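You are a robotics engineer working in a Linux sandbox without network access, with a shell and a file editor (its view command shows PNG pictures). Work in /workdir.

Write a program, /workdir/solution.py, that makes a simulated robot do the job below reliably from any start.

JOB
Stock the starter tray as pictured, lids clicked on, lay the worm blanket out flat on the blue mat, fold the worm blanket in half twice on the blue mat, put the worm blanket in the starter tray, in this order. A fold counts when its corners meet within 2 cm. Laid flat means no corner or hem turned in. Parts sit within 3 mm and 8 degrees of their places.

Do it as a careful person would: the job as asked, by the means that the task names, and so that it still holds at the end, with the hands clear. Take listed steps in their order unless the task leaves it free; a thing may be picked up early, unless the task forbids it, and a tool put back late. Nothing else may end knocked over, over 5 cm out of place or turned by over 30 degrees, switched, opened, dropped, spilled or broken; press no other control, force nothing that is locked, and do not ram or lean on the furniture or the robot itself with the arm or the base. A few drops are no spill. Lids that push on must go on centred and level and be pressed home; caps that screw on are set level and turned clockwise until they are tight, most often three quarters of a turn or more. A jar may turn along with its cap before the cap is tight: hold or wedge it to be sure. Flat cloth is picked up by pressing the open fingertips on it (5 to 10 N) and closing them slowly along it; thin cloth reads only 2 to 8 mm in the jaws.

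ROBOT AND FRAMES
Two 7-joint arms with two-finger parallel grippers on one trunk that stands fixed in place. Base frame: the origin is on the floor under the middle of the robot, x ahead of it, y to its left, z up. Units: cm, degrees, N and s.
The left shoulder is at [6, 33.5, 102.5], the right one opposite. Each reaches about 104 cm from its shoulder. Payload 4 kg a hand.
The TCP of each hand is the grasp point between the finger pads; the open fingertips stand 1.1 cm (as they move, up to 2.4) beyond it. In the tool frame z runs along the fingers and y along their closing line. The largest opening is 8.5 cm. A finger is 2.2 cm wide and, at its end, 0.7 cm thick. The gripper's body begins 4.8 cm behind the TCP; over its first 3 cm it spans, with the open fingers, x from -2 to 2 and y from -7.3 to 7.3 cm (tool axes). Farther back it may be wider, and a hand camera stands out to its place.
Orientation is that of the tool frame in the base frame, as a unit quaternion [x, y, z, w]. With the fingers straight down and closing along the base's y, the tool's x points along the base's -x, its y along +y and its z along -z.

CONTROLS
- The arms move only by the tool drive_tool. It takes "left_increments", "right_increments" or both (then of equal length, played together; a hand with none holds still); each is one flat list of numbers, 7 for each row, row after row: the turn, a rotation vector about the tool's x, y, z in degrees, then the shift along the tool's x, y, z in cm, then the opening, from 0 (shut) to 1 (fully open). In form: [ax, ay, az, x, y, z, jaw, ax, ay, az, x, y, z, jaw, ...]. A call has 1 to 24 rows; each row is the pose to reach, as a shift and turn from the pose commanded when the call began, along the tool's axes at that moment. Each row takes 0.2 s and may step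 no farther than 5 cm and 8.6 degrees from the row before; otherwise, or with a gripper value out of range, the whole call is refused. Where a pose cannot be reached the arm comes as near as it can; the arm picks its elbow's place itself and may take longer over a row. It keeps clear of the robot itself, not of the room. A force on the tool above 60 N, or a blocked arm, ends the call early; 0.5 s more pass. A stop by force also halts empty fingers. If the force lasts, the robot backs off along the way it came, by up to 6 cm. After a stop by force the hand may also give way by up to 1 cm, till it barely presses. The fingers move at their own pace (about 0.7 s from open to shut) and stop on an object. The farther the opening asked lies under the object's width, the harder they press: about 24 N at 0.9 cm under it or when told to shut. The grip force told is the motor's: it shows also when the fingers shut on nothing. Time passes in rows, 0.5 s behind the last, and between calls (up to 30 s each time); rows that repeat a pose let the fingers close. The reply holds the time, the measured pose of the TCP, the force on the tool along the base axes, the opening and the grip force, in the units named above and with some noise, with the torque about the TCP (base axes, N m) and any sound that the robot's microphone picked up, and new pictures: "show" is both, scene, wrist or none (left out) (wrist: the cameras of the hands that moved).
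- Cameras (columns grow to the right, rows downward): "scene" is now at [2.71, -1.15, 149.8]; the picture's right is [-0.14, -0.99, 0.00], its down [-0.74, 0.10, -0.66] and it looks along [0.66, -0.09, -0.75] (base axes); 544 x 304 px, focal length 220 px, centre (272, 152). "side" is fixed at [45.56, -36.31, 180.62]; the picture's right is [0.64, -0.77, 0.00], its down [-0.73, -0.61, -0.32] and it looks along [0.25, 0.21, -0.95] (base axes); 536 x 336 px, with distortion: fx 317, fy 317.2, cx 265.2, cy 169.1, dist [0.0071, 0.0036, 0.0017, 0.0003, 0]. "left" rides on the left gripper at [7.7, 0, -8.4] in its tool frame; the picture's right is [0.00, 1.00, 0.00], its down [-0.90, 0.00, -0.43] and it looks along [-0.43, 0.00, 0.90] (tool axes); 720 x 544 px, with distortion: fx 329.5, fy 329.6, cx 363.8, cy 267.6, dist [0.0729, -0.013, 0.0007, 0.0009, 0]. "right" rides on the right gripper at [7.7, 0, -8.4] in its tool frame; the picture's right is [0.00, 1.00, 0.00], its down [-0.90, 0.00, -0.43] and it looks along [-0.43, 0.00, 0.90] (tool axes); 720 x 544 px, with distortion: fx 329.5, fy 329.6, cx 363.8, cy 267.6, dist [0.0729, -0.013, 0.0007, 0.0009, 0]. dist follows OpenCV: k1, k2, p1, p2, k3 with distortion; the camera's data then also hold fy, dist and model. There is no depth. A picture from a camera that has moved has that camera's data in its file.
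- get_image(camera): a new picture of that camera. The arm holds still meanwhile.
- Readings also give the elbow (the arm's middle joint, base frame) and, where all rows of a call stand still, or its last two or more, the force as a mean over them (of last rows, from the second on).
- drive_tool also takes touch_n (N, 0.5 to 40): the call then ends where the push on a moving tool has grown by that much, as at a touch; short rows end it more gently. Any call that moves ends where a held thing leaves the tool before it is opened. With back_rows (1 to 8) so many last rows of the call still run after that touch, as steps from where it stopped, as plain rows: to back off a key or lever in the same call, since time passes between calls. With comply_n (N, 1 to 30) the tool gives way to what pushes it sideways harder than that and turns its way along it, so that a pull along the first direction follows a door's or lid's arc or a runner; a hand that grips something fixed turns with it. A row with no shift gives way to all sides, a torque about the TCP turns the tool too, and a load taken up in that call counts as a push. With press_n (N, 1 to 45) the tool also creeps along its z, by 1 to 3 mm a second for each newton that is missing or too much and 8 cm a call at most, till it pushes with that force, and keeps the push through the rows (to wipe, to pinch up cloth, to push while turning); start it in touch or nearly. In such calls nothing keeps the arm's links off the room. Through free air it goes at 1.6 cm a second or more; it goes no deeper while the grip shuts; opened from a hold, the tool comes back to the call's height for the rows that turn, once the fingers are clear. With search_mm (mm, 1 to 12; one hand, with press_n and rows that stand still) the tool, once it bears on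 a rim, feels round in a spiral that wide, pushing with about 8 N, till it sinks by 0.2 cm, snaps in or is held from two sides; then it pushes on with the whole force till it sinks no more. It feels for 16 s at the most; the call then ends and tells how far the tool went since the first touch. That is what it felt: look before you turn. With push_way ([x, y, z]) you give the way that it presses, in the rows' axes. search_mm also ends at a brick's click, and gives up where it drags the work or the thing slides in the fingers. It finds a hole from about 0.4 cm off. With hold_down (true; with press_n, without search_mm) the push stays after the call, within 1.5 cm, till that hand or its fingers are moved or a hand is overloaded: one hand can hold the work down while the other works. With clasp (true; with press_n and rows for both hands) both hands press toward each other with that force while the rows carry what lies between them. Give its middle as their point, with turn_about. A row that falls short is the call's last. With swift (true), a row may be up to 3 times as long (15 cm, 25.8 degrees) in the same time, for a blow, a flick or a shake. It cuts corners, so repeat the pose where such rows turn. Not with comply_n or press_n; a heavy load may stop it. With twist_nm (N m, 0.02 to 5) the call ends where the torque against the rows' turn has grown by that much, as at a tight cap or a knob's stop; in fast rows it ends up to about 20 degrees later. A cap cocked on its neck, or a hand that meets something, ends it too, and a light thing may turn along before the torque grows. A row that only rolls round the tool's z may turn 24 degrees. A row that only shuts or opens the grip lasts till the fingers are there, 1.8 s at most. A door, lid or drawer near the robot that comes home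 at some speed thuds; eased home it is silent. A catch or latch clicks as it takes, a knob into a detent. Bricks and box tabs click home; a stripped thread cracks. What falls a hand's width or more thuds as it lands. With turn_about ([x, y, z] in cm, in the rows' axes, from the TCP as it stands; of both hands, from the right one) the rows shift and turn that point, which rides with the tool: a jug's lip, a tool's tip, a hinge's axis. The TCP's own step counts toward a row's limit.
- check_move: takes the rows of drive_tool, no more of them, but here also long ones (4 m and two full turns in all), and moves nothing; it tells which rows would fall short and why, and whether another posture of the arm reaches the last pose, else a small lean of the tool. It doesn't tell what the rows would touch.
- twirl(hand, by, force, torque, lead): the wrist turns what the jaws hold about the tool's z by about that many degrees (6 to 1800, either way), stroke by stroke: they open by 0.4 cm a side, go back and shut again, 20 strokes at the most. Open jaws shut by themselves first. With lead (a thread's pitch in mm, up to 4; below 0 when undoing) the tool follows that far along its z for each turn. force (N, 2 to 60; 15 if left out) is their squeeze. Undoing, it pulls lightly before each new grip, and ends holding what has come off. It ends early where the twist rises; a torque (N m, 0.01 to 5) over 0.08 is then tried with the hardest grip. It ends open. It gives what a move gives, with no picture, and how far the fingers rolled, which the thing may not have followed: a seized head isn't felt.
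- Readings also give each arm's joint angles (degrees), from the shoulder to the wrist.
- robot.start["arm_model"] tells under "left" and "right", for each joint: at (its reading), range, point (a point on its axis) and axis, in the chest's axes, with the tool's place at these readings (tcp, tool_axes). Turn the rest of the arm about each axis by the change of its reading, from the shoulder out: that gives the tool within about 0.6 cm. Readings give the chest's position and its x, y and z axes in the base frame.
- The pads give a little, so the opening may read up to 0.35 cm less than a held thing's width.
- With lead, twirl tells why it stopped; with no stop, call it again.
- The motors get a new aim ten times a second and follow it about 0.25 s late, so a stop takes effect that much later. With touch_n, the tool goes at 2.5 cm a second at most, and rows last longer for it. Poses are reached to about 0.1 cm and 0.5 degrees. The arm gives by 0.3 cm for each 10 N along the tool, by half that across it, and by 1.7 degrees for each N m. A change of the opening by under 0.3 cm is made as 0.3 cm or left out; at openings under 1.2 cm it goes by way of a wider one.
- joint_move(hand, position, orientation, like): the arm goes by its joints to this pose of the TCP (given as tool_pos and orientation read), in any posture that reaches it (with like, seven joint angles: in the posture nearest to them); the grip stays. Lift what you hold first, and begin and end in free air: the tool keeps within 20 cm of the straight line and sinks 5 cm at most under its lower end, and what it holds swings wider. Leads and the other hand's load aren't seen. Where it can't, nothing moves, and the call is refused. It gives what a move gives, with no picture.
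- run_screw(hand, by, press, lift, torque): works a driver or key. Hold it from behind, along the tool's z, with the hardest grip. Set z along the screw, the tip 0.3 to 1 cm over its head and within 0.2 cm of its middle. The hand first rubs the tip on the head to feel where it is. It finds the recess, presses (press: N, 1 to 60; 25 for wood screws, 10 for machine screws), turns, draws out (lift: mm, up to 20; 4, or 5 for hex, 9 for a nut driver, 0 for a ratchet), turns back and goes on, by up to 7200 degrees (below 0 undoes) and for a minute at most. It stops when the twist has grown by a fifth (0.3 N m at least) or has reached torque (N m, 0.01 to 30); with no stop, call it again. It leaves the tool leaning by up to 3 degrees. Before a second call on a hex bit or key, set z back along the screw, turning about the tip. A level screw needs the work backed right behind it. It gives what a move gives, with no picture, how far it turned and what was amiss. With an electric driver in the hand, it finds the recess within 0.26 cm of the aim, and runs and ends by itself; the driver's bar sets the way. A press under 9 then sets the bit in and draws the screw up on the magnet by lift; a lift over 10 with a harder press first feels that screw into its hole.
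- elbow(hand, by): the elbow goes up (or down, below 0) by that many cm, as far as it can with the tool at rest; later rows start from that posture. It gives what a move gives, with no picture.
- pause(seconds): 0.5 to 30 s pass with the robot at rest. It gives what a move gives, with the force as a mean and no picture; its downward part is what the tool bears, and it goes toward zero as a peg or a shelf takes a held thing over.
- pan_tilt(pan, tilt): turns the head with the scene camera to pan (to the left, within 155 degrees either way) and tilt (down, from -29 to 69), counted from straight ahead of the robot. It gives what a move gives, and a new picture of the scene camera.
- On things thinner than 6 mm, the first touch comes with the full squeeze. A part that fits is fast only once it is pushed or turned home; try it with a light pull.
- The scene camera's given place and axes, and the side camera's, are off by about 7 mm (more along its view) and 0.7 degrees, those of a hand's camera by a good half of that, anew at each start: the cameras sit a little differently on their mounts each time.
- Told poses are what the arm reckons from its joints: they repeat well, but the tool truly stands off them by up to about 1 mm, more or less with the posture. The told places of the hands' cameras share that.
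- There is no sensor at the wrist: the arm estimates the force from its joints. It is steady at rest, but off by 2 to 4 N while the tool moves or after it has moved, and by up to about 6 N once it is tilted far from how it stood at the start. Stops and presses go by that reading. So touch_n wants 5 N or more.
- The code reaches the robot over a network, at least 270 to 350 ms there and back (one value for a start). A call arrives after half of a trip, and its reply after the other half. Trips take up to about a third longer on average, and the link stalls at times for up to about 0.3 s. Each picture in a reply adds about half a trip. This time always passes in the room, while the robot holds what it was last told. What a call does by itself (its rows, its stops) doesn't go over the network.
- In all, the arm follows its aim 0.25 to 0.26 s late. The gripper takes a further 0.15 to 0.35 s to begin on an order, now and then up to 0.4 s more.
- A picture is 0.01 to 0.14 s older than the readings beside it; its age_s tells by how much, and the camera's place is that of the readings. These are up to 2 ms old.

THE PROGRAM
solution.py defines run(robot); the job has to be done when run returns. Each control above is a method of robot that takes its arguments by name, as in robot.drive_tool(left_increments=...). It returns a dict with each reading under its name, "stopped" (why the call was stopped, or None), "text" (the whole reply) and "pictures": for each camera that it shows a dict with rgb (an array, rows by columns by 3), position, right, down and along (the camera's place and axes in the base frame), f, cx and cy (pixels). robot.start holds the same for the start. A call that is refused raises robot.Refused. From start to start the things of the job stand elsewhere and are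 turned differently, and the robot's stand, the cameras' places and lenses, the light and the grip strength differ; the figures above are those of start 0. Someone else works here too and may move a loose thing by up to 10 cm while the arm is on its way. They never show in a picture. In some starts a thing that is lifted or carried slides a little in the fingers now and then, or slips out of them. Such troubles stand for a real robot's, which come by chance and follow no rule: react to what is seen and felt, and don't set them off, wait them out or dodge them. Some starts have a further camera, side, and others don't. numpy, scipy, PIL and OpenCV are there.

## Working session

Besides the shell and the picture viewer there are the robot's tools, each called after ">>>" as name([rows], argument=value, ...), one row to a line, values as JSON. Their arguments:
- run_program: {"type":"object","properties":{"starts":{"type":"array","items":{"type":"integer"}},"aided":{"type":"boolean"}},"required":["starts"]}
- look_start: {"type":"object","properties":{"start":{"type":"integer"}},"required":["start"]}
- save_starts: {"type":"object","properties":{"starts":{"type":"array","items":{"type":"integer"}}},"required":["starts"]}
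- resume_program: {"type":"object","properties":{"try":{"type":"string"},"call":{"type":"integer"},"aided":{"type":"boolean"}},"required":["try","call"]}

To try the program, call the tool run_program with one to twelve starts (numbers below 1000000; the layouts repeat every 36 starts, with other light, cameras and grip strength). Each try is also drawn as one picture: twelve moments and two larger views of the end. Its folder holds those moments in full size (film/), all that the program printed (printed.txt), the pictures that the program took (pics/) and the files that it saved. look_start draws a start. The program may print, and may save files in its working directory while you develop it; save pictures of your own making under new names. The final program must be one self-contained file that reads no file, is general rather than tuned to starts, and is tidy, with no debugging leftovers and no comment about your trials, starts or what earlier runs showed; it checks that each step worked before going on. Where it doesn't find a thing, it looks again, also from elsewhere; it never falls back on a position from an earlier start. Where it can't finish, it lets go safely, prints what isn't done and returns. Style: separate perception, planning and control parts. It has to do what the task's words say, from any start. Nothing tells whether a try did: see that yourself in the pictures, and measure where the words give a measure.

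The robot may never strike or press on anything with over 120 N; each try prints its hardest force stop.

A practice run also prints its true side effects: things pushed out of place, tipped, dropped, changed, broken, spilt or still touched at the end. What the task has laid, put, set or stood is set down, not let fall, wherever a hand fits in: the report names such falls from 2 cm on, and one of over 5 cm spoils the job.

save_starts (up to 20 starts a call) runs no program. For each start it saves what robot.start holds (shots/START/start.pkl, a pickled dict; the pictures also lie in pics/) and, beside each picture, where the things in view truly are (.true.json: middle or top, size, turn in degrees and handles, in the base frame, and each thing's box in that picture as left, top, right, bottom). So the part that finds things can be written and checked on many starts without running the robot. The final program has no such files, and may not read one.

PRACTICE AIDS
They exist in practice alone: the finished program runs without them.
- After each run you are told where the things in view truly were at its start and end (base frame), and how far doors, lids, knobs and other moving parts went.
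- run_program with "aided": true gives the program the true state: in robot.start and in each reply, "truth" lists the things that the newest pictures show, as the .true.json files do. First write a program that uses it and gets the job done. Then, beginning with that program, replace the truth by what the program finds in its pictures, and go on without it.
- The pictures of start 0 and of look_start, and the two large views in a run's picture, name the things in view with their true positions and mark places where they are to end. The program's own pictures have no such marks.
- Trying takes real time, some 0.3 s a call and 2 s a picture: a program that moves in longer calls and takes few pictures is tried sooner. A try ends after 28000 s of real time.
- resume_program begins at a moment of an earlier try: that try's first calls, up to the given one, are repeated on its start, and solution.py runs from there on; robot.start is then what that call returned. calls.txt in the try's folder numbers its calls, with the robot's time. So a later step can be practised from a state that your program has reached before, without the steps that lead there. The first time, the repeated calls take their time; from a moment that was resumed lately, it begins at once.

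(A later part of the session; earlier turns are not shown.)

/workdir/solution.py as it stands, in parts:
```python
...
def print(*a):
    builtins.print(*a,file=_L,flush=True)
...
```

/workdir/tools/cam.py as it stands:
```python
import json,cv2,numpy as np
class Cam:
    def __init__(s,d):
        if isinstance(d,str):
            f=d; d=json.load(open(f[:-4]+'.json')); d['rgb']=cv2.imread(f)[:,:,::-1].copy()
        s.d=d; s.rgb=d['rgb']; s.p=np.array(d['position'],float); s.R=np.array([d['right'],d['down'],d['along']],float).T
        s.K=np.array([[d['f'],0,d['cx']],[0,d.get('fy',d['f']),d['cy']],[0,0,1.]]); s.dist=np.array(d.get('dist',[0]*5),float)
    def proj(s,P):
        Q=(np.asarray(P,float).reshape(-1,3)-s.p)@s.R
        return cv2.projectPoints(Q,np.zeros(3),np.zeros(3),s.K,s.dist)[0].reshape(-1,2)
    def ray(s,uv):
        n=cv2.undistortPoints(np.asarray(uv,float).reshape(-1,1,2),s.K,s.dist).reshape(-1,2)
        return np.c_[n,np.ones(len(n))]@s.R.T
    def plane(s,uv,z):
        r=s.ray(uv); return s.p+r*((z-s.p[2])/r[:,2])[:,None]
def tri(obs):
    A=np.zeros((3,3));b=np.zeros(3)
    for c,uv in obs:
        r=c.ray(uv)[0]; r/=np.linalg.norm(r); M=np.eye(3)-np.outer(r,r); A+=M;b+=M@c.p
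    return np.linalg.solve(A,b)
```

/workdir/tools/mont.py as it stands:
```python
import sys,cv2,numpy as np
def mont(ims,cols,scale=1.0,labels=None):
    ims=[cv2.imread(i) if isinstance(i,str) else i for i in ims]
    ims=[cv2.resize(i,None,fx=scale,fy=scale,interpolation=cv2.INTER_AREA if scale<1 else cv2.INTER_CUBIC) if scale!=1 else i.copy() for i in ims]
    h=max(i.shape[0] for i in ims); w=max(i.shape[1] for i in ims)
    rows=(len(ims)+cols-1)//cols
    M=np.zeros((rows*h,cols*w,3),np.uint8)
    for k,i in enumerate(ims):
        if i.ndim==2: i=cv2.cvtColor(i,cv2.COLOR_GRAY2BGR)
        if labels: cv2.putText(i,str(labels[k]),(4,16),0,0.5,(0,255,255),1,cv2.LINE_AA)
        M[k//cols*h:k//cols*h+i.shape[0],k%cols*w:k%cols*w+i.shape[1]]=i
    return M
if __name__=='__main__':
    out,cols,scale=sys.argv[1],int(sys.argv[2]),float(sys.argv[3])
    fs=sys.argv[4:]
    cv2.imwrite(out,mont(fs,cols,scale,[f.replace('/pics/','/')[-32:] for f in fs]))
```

```bash
cd /workdir; ls runs/006_start0; for s in 0 1 2 3 4 5; do grep -E '^(over|touch|pinch|eased|lift)' runs/006_start$s/log.txt | cut -c1-75; tail -1 runs/006_start$s/log.txt; done; python3 tools/mont.py v/a.png 6 0.44 $(for n in 1 2 3 5; do for s in 0 1 2 3 4 5; do ls runs/006_start$s/pics/*.png | tail -n +5 | sed -n "${n}p"; done; done)
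```

```text
calls.txt
film
film.png
log.txt
pics
printed.txt
solution.py
over t 22.6 left [67.3  16.71 77.5 ] F [-0.9  0.   1.8] w 5.92 g 0.0 q [8.2
touch t 24.7 left [67.3  16.8  76.31] F [-1.3  1.1  3.4] w 5.96 g 0.3 q [8.
pinch t 31.1 left [67.56 16.89 76.84] F [3.8 1.3 6.1] w 0.4 g 23.8 q [8.1, 
eased t 32.7 left [67.42 16.91 76.84] F [3.6 1.3 4. ] w 0.4 g 23.9 q [8.1, 
lift t 34.9 left [66.99 16.66 84.69] F [-0.9  0.4 -0.3] w 0.36 g 23.6 q [8.
lift t 39.5 left [ 66.01  10.02 124.02] F [-1.5  3.1  1.2] w 0.36 g 23.5 q 
174.81424283981323
over t 22.3 left [74.89 25.46 77.67] F [1.1 0.7 1.4] w 6.01 g 0.1 q [6.1, 5
touch t 24.4 left [74.76 25.41 76.34] F [-0.2  2.3  0.1] w 6.01 g 0.0 q [5.
pinch t 32.5 left [74.9  24.84 76.83] F [ 0.6 -4.6  6.9] w 0.43 g 12.1 q [6
eased t 34.1 left [74.91 24.86 76.84] F [ 0.8 -4.6  4.6] w 0.43 g 12.9 q [6
lift t 36.4 left [74.87 25.96 84.45] F [ 1.2 -0.2 -1.4] w 0.4 g 10.9 q [5.5
lift t 41.5 left [ 65.97   9.95 123.96] F [ 0.8  0.7 -2.5] w 0.4 g 10.9 q [
173.93768405914307
over t 22.4 left [76.04 20.25 77.64] F [0.4 0.1 0.7] w 5.08 g 0.0 q [0.9, 5
touch t 24.2 left [76.04 20.23 76.82] F [-1.6  0.7  0.5] w 5.12 g 0.0 q [0.
pinch t 31.8 left [76.13 20.02 77.  ] F [-1.8  0.2  6.8] w 0.32 g 8.7 q [0.
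eased t 33.4 left [76.11 20.06 77.02] F [-1.   0.2  4.5] w 0.32 g 8.4 q [0.
lift t 35.5 left [76.45 20.03 84.66] F [ 0.4  0.3 -0.1] w 0.32 g 8.6 q [1.0
lift t 40.1 left [ 65.79   9.91 123.95] F [-1.2  1.7 -0.9] w 0.32 g 8.1 q [
164.9125337600708
over t 22.4 left [76.99 15.89 77.05] F [ 1.1 -0.2  0.3] w 7.12 g 0.1 q [1.1
touch t 24.3 left [77.1  15.83 76.37] F [-0.6  0.   1.7] w 7.16 g 0.7 q [1.
pinch t 33.3 left [76.95 15.26 77.09] F [-2.5 -5.3  8.2] w 0.83 g 15.1 q [0
eased t 34.9 left [76.95 15.29 77.12] F [-1.4 -5.3  5.9] w 0.8 g 15.0 q [0.
lift t 37.6 left [77.45 15.97 84.48] F [-0.4 -1.5 -0.1] w 0.36 g 36.0 q [0.
lift t 42.3 left [ 65.93   9.83 123.95] F [-0.5 -1.1 -0.4] w 0.36 g 35.9 q 
176.68550729751587
over t 22.9 left [73.24 16.77 77.76] F [ 0.8 -1.3 -1.3] w 5.08 g 0.1 q [2.8
touch t 24.7 left [73.2  16.67 76.92] F [-2.1 -0.4  1.4] w 5.08 g 0.4 q [2.
pinch t 32.4 left [73.35 16.63 77.17] F [-2.8 -0.7  6.7] w 0.36 g 14.9 q [2
eased t 34.1 left [73.36 16.62 77.18] F [-2.9 -0.3  4.9] w 0.36 g 14.7 q [2
lift t 37.1 left [73.49 16.46 84.46] F [-0.3 -0.5 -0.7] w 0.28 g 13.1 q [3.
lift t 41.8 left [ 65.96   9.92 124.04] F [-1.4 -1.2  0.7] w 0.28 g 12.3 q 
209.79519271850586
over t 24.2 left [84.4  14.34 77.35] F [-1.2 -0.7 -1. ] w 5.15 g 0.0 q [7.1
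touch t 26.1 left [84.57 14.38 76.72] F [-0.9 -0.3  2.8] w 5.15 g 0.6 q [7.
pinch t 34.5 left [84.71 14.15 77.09] F [-2.2 -1.8  7.8] w 0.72 g 16.0 q [7
eased t 36.2 left [84.69 14.17 77.11] F [-1.4 -2.   4.6] w 0.72 g 15.3 q [7
lift t 38.5 left [84.76 14.01 84.44] F [-0.9 -0.2  0. ] w 0.64 g 13.7 q [8.
lift t 43.9 left [ 65.98  10.04 124.03] F [-2.  -0.7 -0.9] w 0.64 g 13.9 q 
183.84334111213684
```

View /workdir/v/a.png

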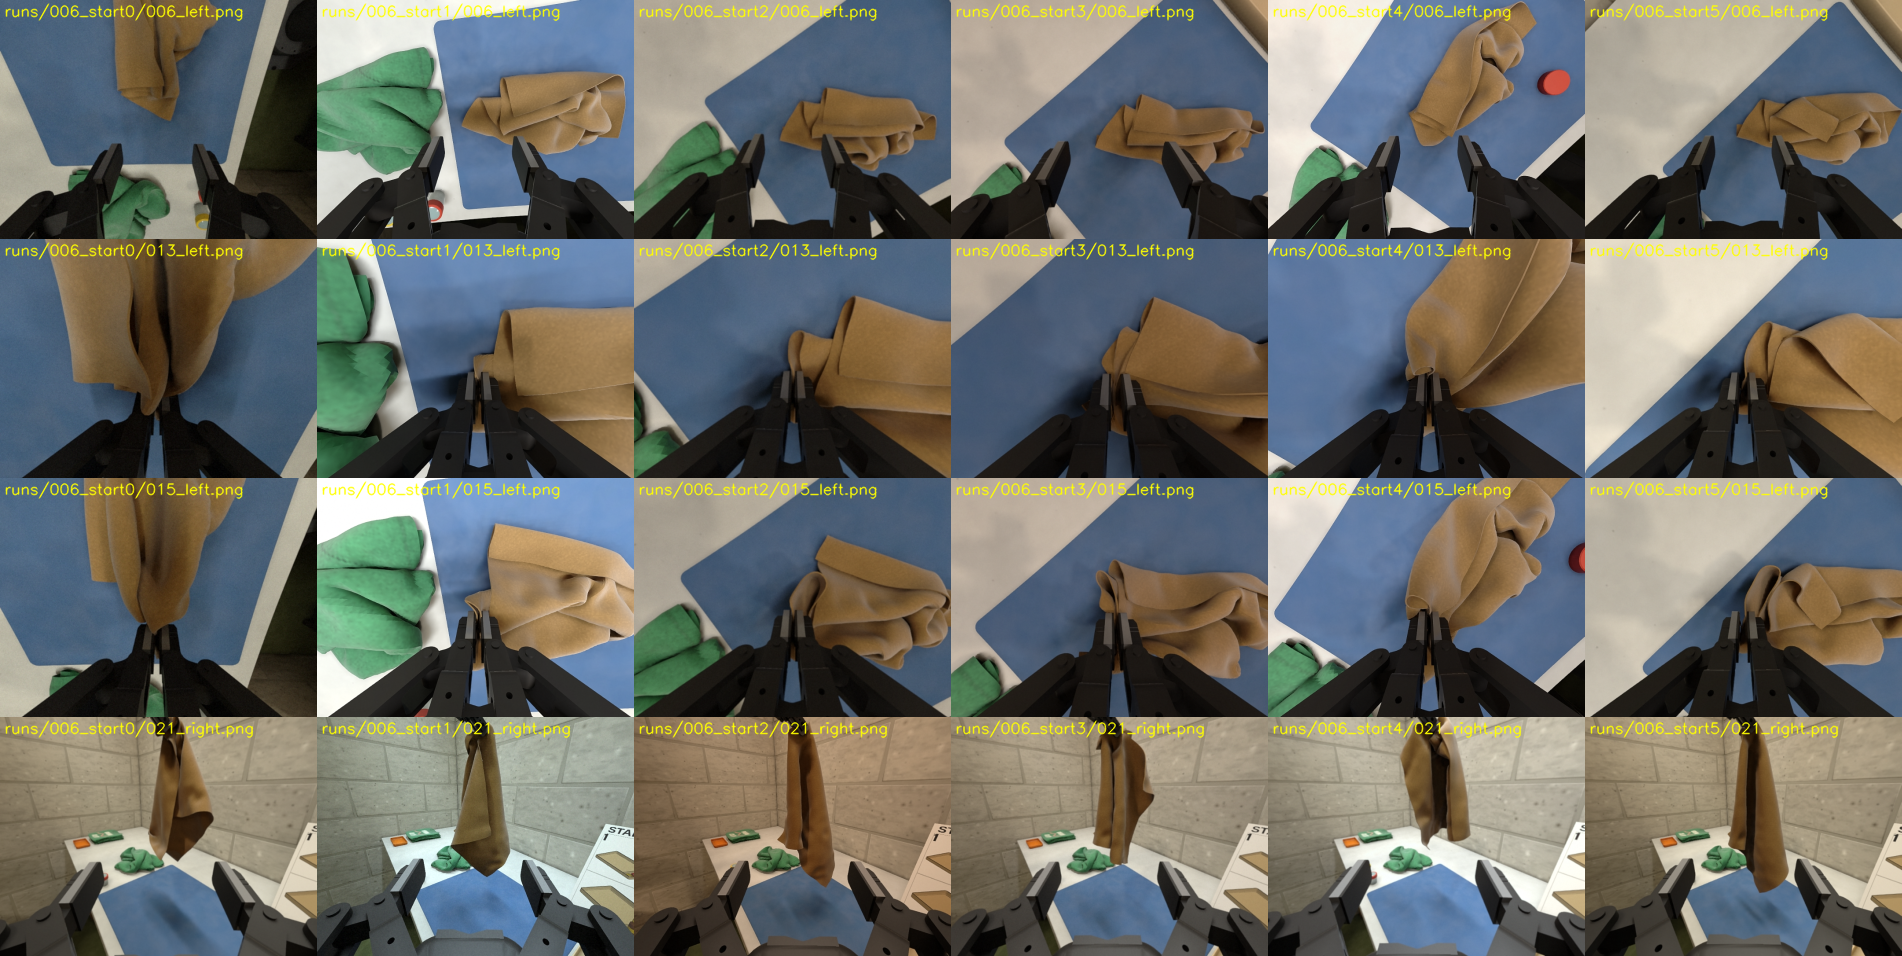

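```bash
cd /workdir; python3 - <<'E'
import sys; sys.path.insert(0,'tools')
from cam import *; from mont import mont
import re,ast
ims=[]
for s in (1,2,5):
    L=[l for l in open(f'runs/006_start{s}/log.txt') if 'corners' in l][-1]
    c=np.array(ast.literal_eval(L[L.index('[['):L.index(']]')+2]))
    for f in ('021_right','022_left'):
        C=Cam(f'runs/006_start{s}/pics/{f}.png'); im=C.rgb[:,:,::-1].copy()
        im=cv2.resize(im,None,fx=1.5,fy=1.5)
        for i,p in enumerate(C.proj(c)*1.5): cv2.circle(im,tuple(int(x) for x in p),9,(0,255,0),1); cv2.putText(im,str(i),(int(p[0])+10,int(p[1])),0,0.6,(0,255,0),1)
        ims.append(im[0:620,250:850])
cv2.imwrite('v/a.png',mont(ims[0::2]+ims[1::2],3))
E
```

```text
(no output)
```

View /workdir/v/a.png

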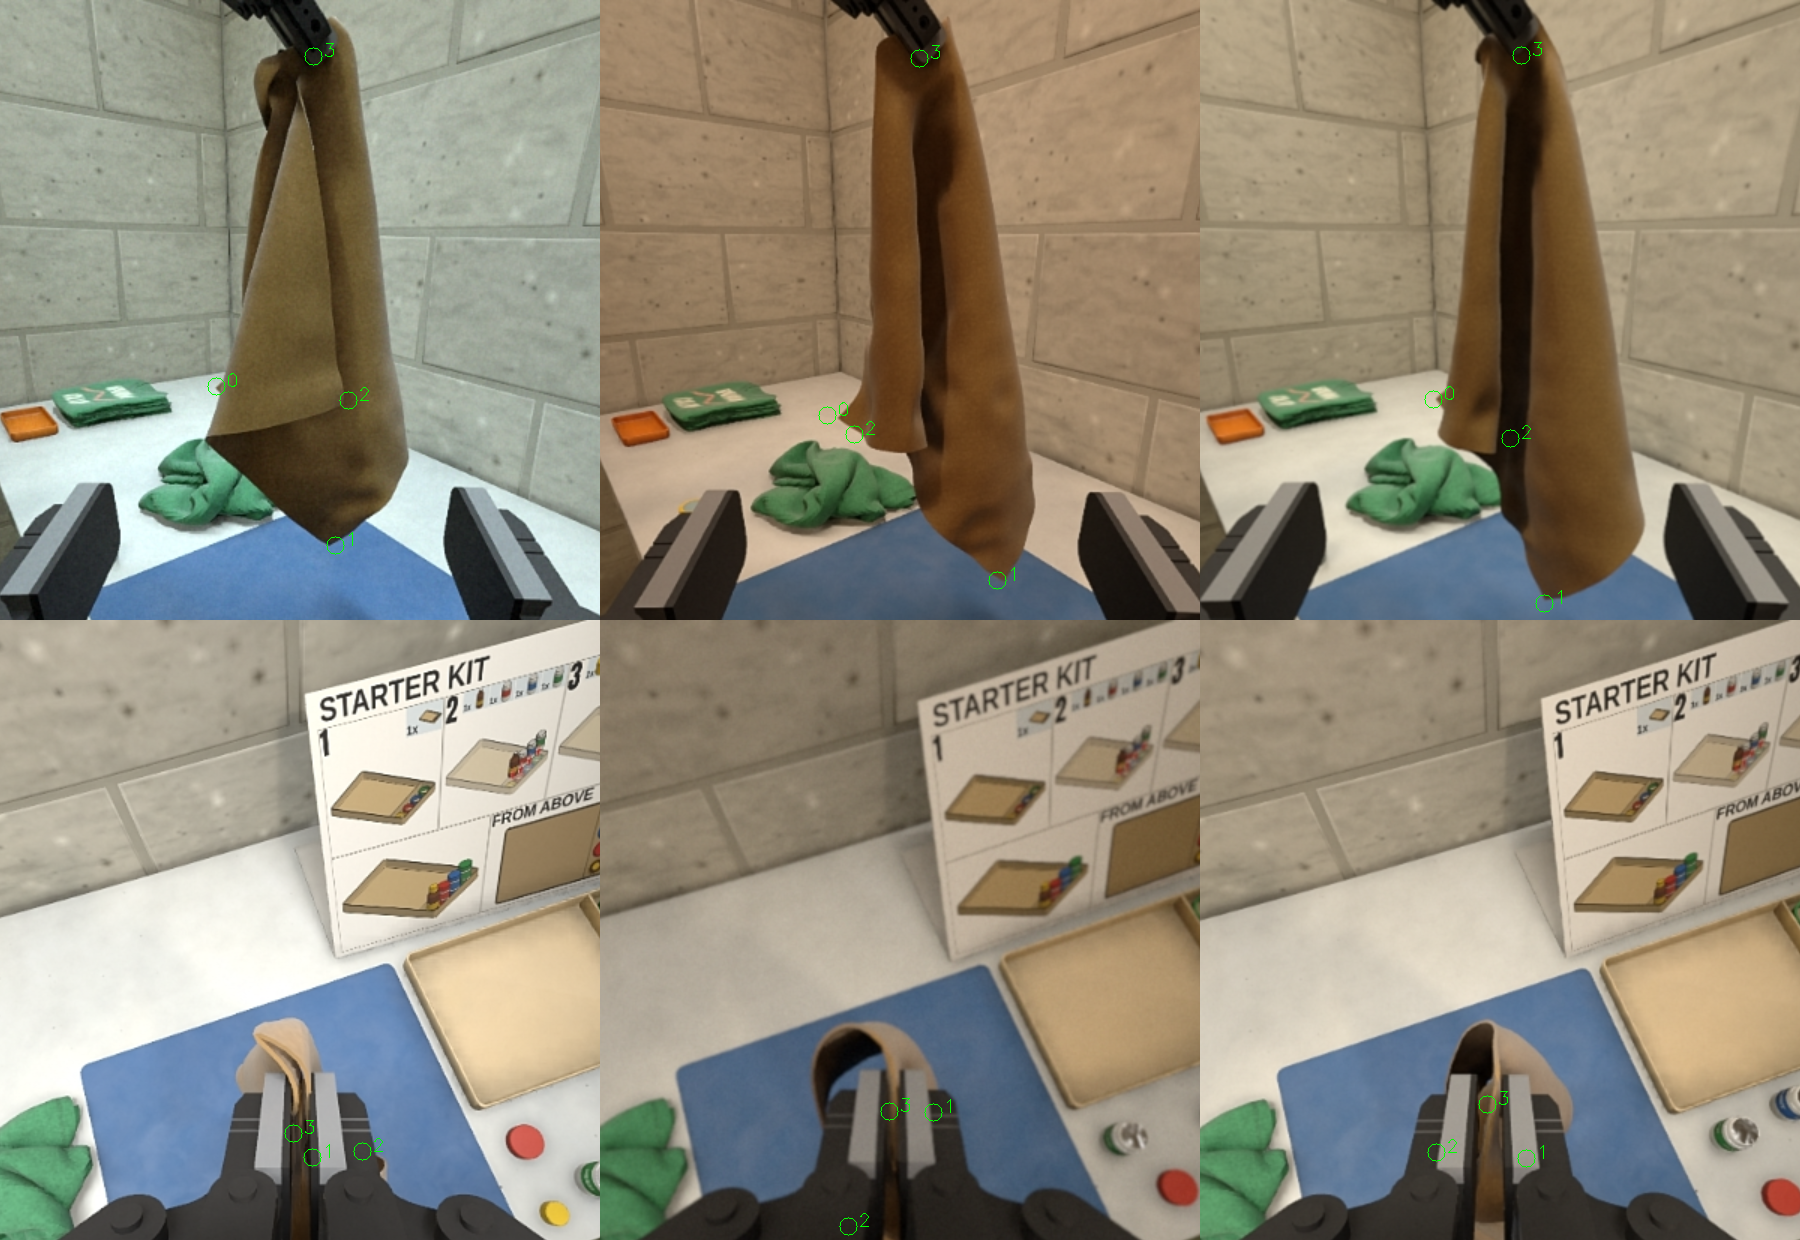

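```bash
cd /workdir; mkdir -p src
cat > exp/lib1.py <<'E'
import numpy as np, cv2, time, pickle, builtins
from scipy.spatial.transform import Rotation as Rot
np.set_printoptions(precision=2,suppress=True,linewidth=200)
_L=open('log.txt','w')
def log(*a): builtins.print(*a,file=_L,flush=True)
def which(robot):
    K=[(52.85,12.69),(44.82,10.34),(51.49,17.3),(43.72,14.29),(43.27,15.67),(53.64,8.77),(44.62,11.04),(50.53,20.01),(53.75,8.04),(45.02,9.46),(43.84,13.92),(52.65,13.62)]
    return int(np.argmin(np.linalg.norm(np.array(K)-robot.start['left_tool_pos'][:2],axis=1)))
def truth(rep,name='worm blanket'):
    for t in rep.get('truth',[]):
        if t['name']==name: return t
def blk(rep,tag=''):
    t=truth(rep)
    if t is None: log(tag,'no blanket in truth'); return None
    c=np.array(t['own_corners']); e=[np.linalg.norm(c[i]-c[j]) for i,j in((0,1),(1,2),(2,3),(3,0),(0,2),(1,3))]
    log('  TRUE',tag,c.tolist(),'open',t['lies_open'],'top',t['top_z'],'dist',np.round(e,1))
    return c
MAT_Z=74.2
SH={'left':np.array([6,33.5,102.5]),'right':np.array([6,-33.5,102.5])}
SIDE={'left':1,'right':-1}; OTHER={'left':'right','right':'left'}
UP=np.array([0,0,1.])
def unit(v): v=np.asarray(v,float); return v/np.linalg.norm(v)
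def heading(v): return np.degrees(np.arctan2(v[1],v[0]))
def way(a): a=np.radians(a); return np.array([np.cos(a),np.sin(a)])
def wrap(a,period=360): return (a+period/2)%period-period/2
def xyz(p,z): return np.array([p[0],p[1],z],float)
def ori(yaw=0,pitch=0,roll=0):
    return Rot.from_euler('ZYX',[yaw,-pitch,180+roll],degrees=True).as_matrix()
def radial(h,p): return heading(np.asarray(p)[:2]-SH[h][:2])
def reach(h,p,R): return np.linalg.norm(p-31*R[:,2]-SH[h])
def ext(w): return np.interp(w,[0,2,4,5,6,7,8.5],[2.4,2.38,2.2,2.03,1.82,1.55,1.1])
class Rig:
    def __init__(s,robot):
        s.r=robot; s.last=robot.start; s.rep=robot.start
        s.jaw={h:min(8.5,s.last[h+'_gripper_width']) for h in SH}; s.t0=time.time(); s.npic=0
    def pos(s,h): return np.array(s.last[h+'_tool_pos'],float)
    def rot(s,h): return Rot.from_quat(s.last[h+'_orientation']).as_matrix()
    def tip(s,h): return s.pos(h)+2.4*s.rot(h)[:,2]
    def force(s,h): return np.array(s.last[h+'_wrist_force'],float)
    def width(s,h): return s.last[h+'_gripper_width']
    def rows(s,h,way):
        p0,R0=s.pos(h),s.rot(h); out=[]
        for p,R,j in way:
            out+=list(Rot.from_matrix(R0.T@R).as_rotvec(degrees=True))+list(R0.T@(p-p0))+[float(np.clip(j/8.5,0,1))]
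        return [float(x) for x in out]
    def play(s,ways,**kw):
        n=len(next(iter(ways.values()))); k=0; size=int(np.ceil(n/np.ceil(n/24)))
        while k<n:
            m=min(size,n-k)
            a={h+'_increments':s.rows(h,w[k:k+m]) for h,w in ways.items()}
            s.last=s.r.drive_tool(**a,**kw)
            for h,w in ways.items(): s.jaw[h]=w[k+m-1][2]
            if s.last['stopped']:
                log('   stopped:',s.last['stopped'][:90]); break
            k+=m
        else:
            for h,w in ways.items():
                e=np.linalg.norm(s.pos(h)-w[-1][0])
                if e>0.8 and 'press_n' not in kw: log('   SHORT',h,e,w[-1][0],s.pos(h),s.last[h+'_joint angles'])
        return s.last
    def move(s,goals,step=4.5,turn=8,hold=0,nmin=1,**kw):
        ways={h:[] for h in goals}; cur={h:(s.pos(h),s.rot(h),s.jaw[h]) for h in goals}
        for i in range(len(next(iter(goals.values())))):
            n=nmin; seg={}
            for h,g in goals.items():
                p,R,j=g[i]; p0,R0,j0=cur[h]
                p=p0 if p is None else np.array(p,float); R=R0 if R is None else R; j=j0 if j is None else j
                rv=Rot.from_matrix(R0.T@R).as_rotvec()
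                n=max(n,int(np.ceil(np.linalg.norm(p-p0)/step)),int(np.ceil(np.degrees(np.linalg.norm(rv))/turn)))
                seg[h]=(p0,R0,j0,p,rv,j); cur[h]=(p,R,j)
            for h,(p0,R0,j0,p,rv,j) in seg.items():
                for t in np.arange(1,n+1)/n:
                    ways[h].append((p0+(p-p0)*t,R0@Rot.from_rotvec(rv*t).as_matrix(),j0+(j-j0)*t))
        for h in ways: ways[h]+=[ways[h][-1]]*hold
        return s.play(ways,**kw)
    def go(s,h,p=None,R=None,j=None,**kw): return s.move({h:[(p,R,j)]},**kw)
    def tips(s,goals,**kw):
        return s.move({h:[(np.array(p,float)-2.4*R[:,2],R,None) for p,R in g] for h,g in goals.items()},**kw)
    def look(s,c,tag=''):
        s.rep=s.r.get_image(camera=c); s.npic+=1
        v=View(s.rep['pictures'][c]); t=truth(s.rep)
        log('PIC',s.npic,c,tag,t['own_corners'] if t else None)
        return v
    def st(s,h,tag=''):
        log(tag,'t %.0f/%.0f'%(s.last['t'],time.time()-s.t0),h,'tip',s.tip(h),'F',s.force(h),'w',s.width(h),'g',s.last[h+'_grip_force'],'q',np.round(s.last[h+'_joint angles']).astype(int))
class View:
    def __init__(s,d):
        s.rgb=d['rgb']; s.p=np.array(d['position'],float); s.R=np.array([d['right'],d['down'],d['along']],float).T
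        s.K=np.array([[d['f'],0,d['cx']],[0,d.get('fy',d['f']),d['cy']],[0,0,1.]]); s.dist=np.array(d.get('dist',[0]*5),float)
    def proj(s,P):
        Q=(np.asarray(P,float)-s.p)@s.R; x,y=Q[...,0]/Q[...,2],Q[...,1]/Q[...,2]; r=np.minimum(x*x+y*y,3); k1,k2,p1,p2,k3=s.dist
        g=1+r*(k1+r*(k2+r*k3))
        return np.stack([s.K[0,0]*(x*g+2*p1*x*y+p2*(r+2*x*x))+s.K[0,2],s.K[1,1]*(y*g+p1*(r+2*y*y)+2*p2*x*y)+s.K[1,2]],-1)
X0,Y0,RES=48.,-20.,0.1
def topmap(v,z=MAT_Z+0.2):
    X,Y=np.meshgrid(X0+RES*np.arange(480),Y0+RES*np.arange(580),indexing='ij')
    uv=v.proj(np.stack([X,Y,np.full_like(X,z)],-1)).astype(np.float32)
    return cv2.remap(v.rgb,uv[...,0],uv[...,1],cv2.INTER_LINEAR)
def outline(v):
    m=cv2.GaussianBlur(topmap(v).astype(np.float32),(0,0),1.2)+4
    k=(np.log(m[...,0]/m[...,2])>0.35)&(m[...,0]>m[...,1]*0.95)&(m[...,1]>0.5*m[...,0])
    k[:,:int((-12.3-Y0)/RES)]=0
    k=cv2.morphologyEx(k.astype(np.uint8),cv2.MORPH_OPEN,np.ones((3,3)))
    c=max(cv2.findContours(k,cv2.RETR_EXTERNAL,cv2.CHAIN_APPROX_NONE)[0],key=cv2.contourArea)[:,0,::-1]
    return c*RES+[X0,Y0]
PARK={'left':[52,32,104],'right':[52,-22,104]}
def home(g):
    for h in SH:
        g.last=g.r.joint_move(hand=h,position=PARK[h],orientation=[float(x) for x in Rot.from_matrix(ori(0,15)).as_quat()],like=[0,15,0,95,0,55,0])
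def park(g,h): g.go(h,PARK[h],ori(0,15),8.5)
def survey(g,h='left',tag=''):
    g.go(h,[63,9.5+SIDE[h]*2,109],ori(0,15),8.5)
    return g.look(h,tag)
def pinch(g,spec,z=MAT_Z,force=7,n=3):
    # spec: {hand:(xy,R,opening)}
    at=lambda h,up:xyz(spec[h][0],z+up)-spec[h][1][:,2]*ext(spec[h][2])
    g.move({h:[(at(h,10),s[1],s[2]),(at(h,1.5),s[1],s[2])] for h,s in spec.items()})
    for h in spec:
        g.go(h,at(h,-1),step=0.45,touch_n=6); g.st(h,'touch')
        g.go(h,None,None,0,nmin=n,press_n=force); g.st(h,'pinch')
        g.go(h,g.pos(h)+[0,0,0.4],None,0,hold=2); g.st(h,'eased')
def release(g,hands,j=4,up=9):
    g.move({h:[(None,None,j)] for h in hands},hold=1)
    g.move({h:[(g.pos(h)+[0,0,up],None,None)] for h in hands},step=3)
E
cat > exp/e5.py <<'E'
def tail_pinch(g,h,o,back,d=2.3):
    # back: rough direction from the tail into the cloth
    t=o[np.argmin(o@back)]
    near=o[np.linalg.norm(o-t,axis=1)<5]; b=unit(near.mean(0)-t)
    yaw=heading(b); log('tail',t,'heading',yaw)
    pinch(g,{h:(t+b*d,ori(yaw,15),6)})
def strip(g,h,x=64):
    s=SIDE[h]; far=9.5-s*19.5; near=9.5+s*19.5
    g.go(h,g.pos(h)+[0,0,12],step=3)
    g.tips({h:[([x,far+s*6,MAT_Z+42],ori(-s*50,40))]},step=3.5,hold=2); g.st(h,'high'); blk(g.last)
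    g.tips({h:[([x,far+s*4,MAT_Z+37],ori(-s*50,40)),([x,near-s*3,MAT_Z+6],ori(-s*90,25)),([x,near,MAT_Z+2],ori(-s*90,25))]},step=2.5); g.st(h,'laid'); blk(g.last)
def run(robot):
    g=Rig(robot); k=which(robot); blk(robot.start)
    home(g)
    o=outline(survey(g,'left','heap')); c=o.mean(0); ax=np.linalg.svd(o-c,full_matrices=False)[2][0]; ax*=np.sign(ax[1])
    h='left' if k%2==0 else 'right'
    if h=='right': park(g,'left')
    t=o[np.argmax(o@ax*SIDE[h])]; b=-ax*SIDE[h]; p=t+b*2.3
    yaw=heading(b); pitch=15
    if reach(h,xyz(p,77),ori(yaw,pitch))>70: yaw=radial(h,p); pitch=30
    pinch(g,{h:(p,ori(yaw,pitch),6)})
    for it in range(4):
        strip(g,h); f=OTHER[h]
        g.go(f,[60,9.5+SIDE[f]*12,100],ori(0,15),8.5); o=outline(g.look(f,'strip'))
        L=np.linalg.norm(o-g.tip(h)[:2],axis=1).max(); log('length',L)
        if L<35.0:
            release(g,[h]); park(g,h)
        tail_pinch(g,f,o,np.array([0,SIDE[h]]))
        if L>=35.0: break
        h=f
    blk(g.last,'diag')
    D=np.linalg.norm(g.tip('left')-g.tip('right')); log('D',D); D=35.5
    both=lambda x,z,D,p=25:{h:([x,9.5+SIDE[h]*D/2,MAT_Z+z],ori(-SIDE[h]*90,p)) for h in SH}
    seq=lambda *ws:{h:[w[h] for w in ws] for h in SH}
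    g.tips(seq(both(62,12,D-1),both(60,26,D)),step=2.5,hold=3); blk(g.last,'hang'); g.st('left'); g.st('right')
    g.look('scene','diag')
    g.tips(seq(both(57,21,D),both(73,5,D),both(77,2,D)),step=2); blk(g.last,'laid');g.st('left'); g.st('right')
    release(g,['left','right']); park(g,'right')
    survey(g,'left','triangle'); blk(g.rep)
E
cat exp/lib1.py exp/e5.py > solution.py; python3 -c "
exec(open('exp/lib1.py').read().replace(\"open('log.txt','w')\",'None'))
print(ori(0,15)); print(ori(90,30))"
```

```text
[[ 0.97 -0.    0.26]
 [-0.   -1.   -0.  ]
 [ 0.26  0.   -0.97]]
[[ 0.    1.    0.  ]
 [ 0.87 -0.    0.5 ]
 [ 0.5   0.   -0.87]]
```

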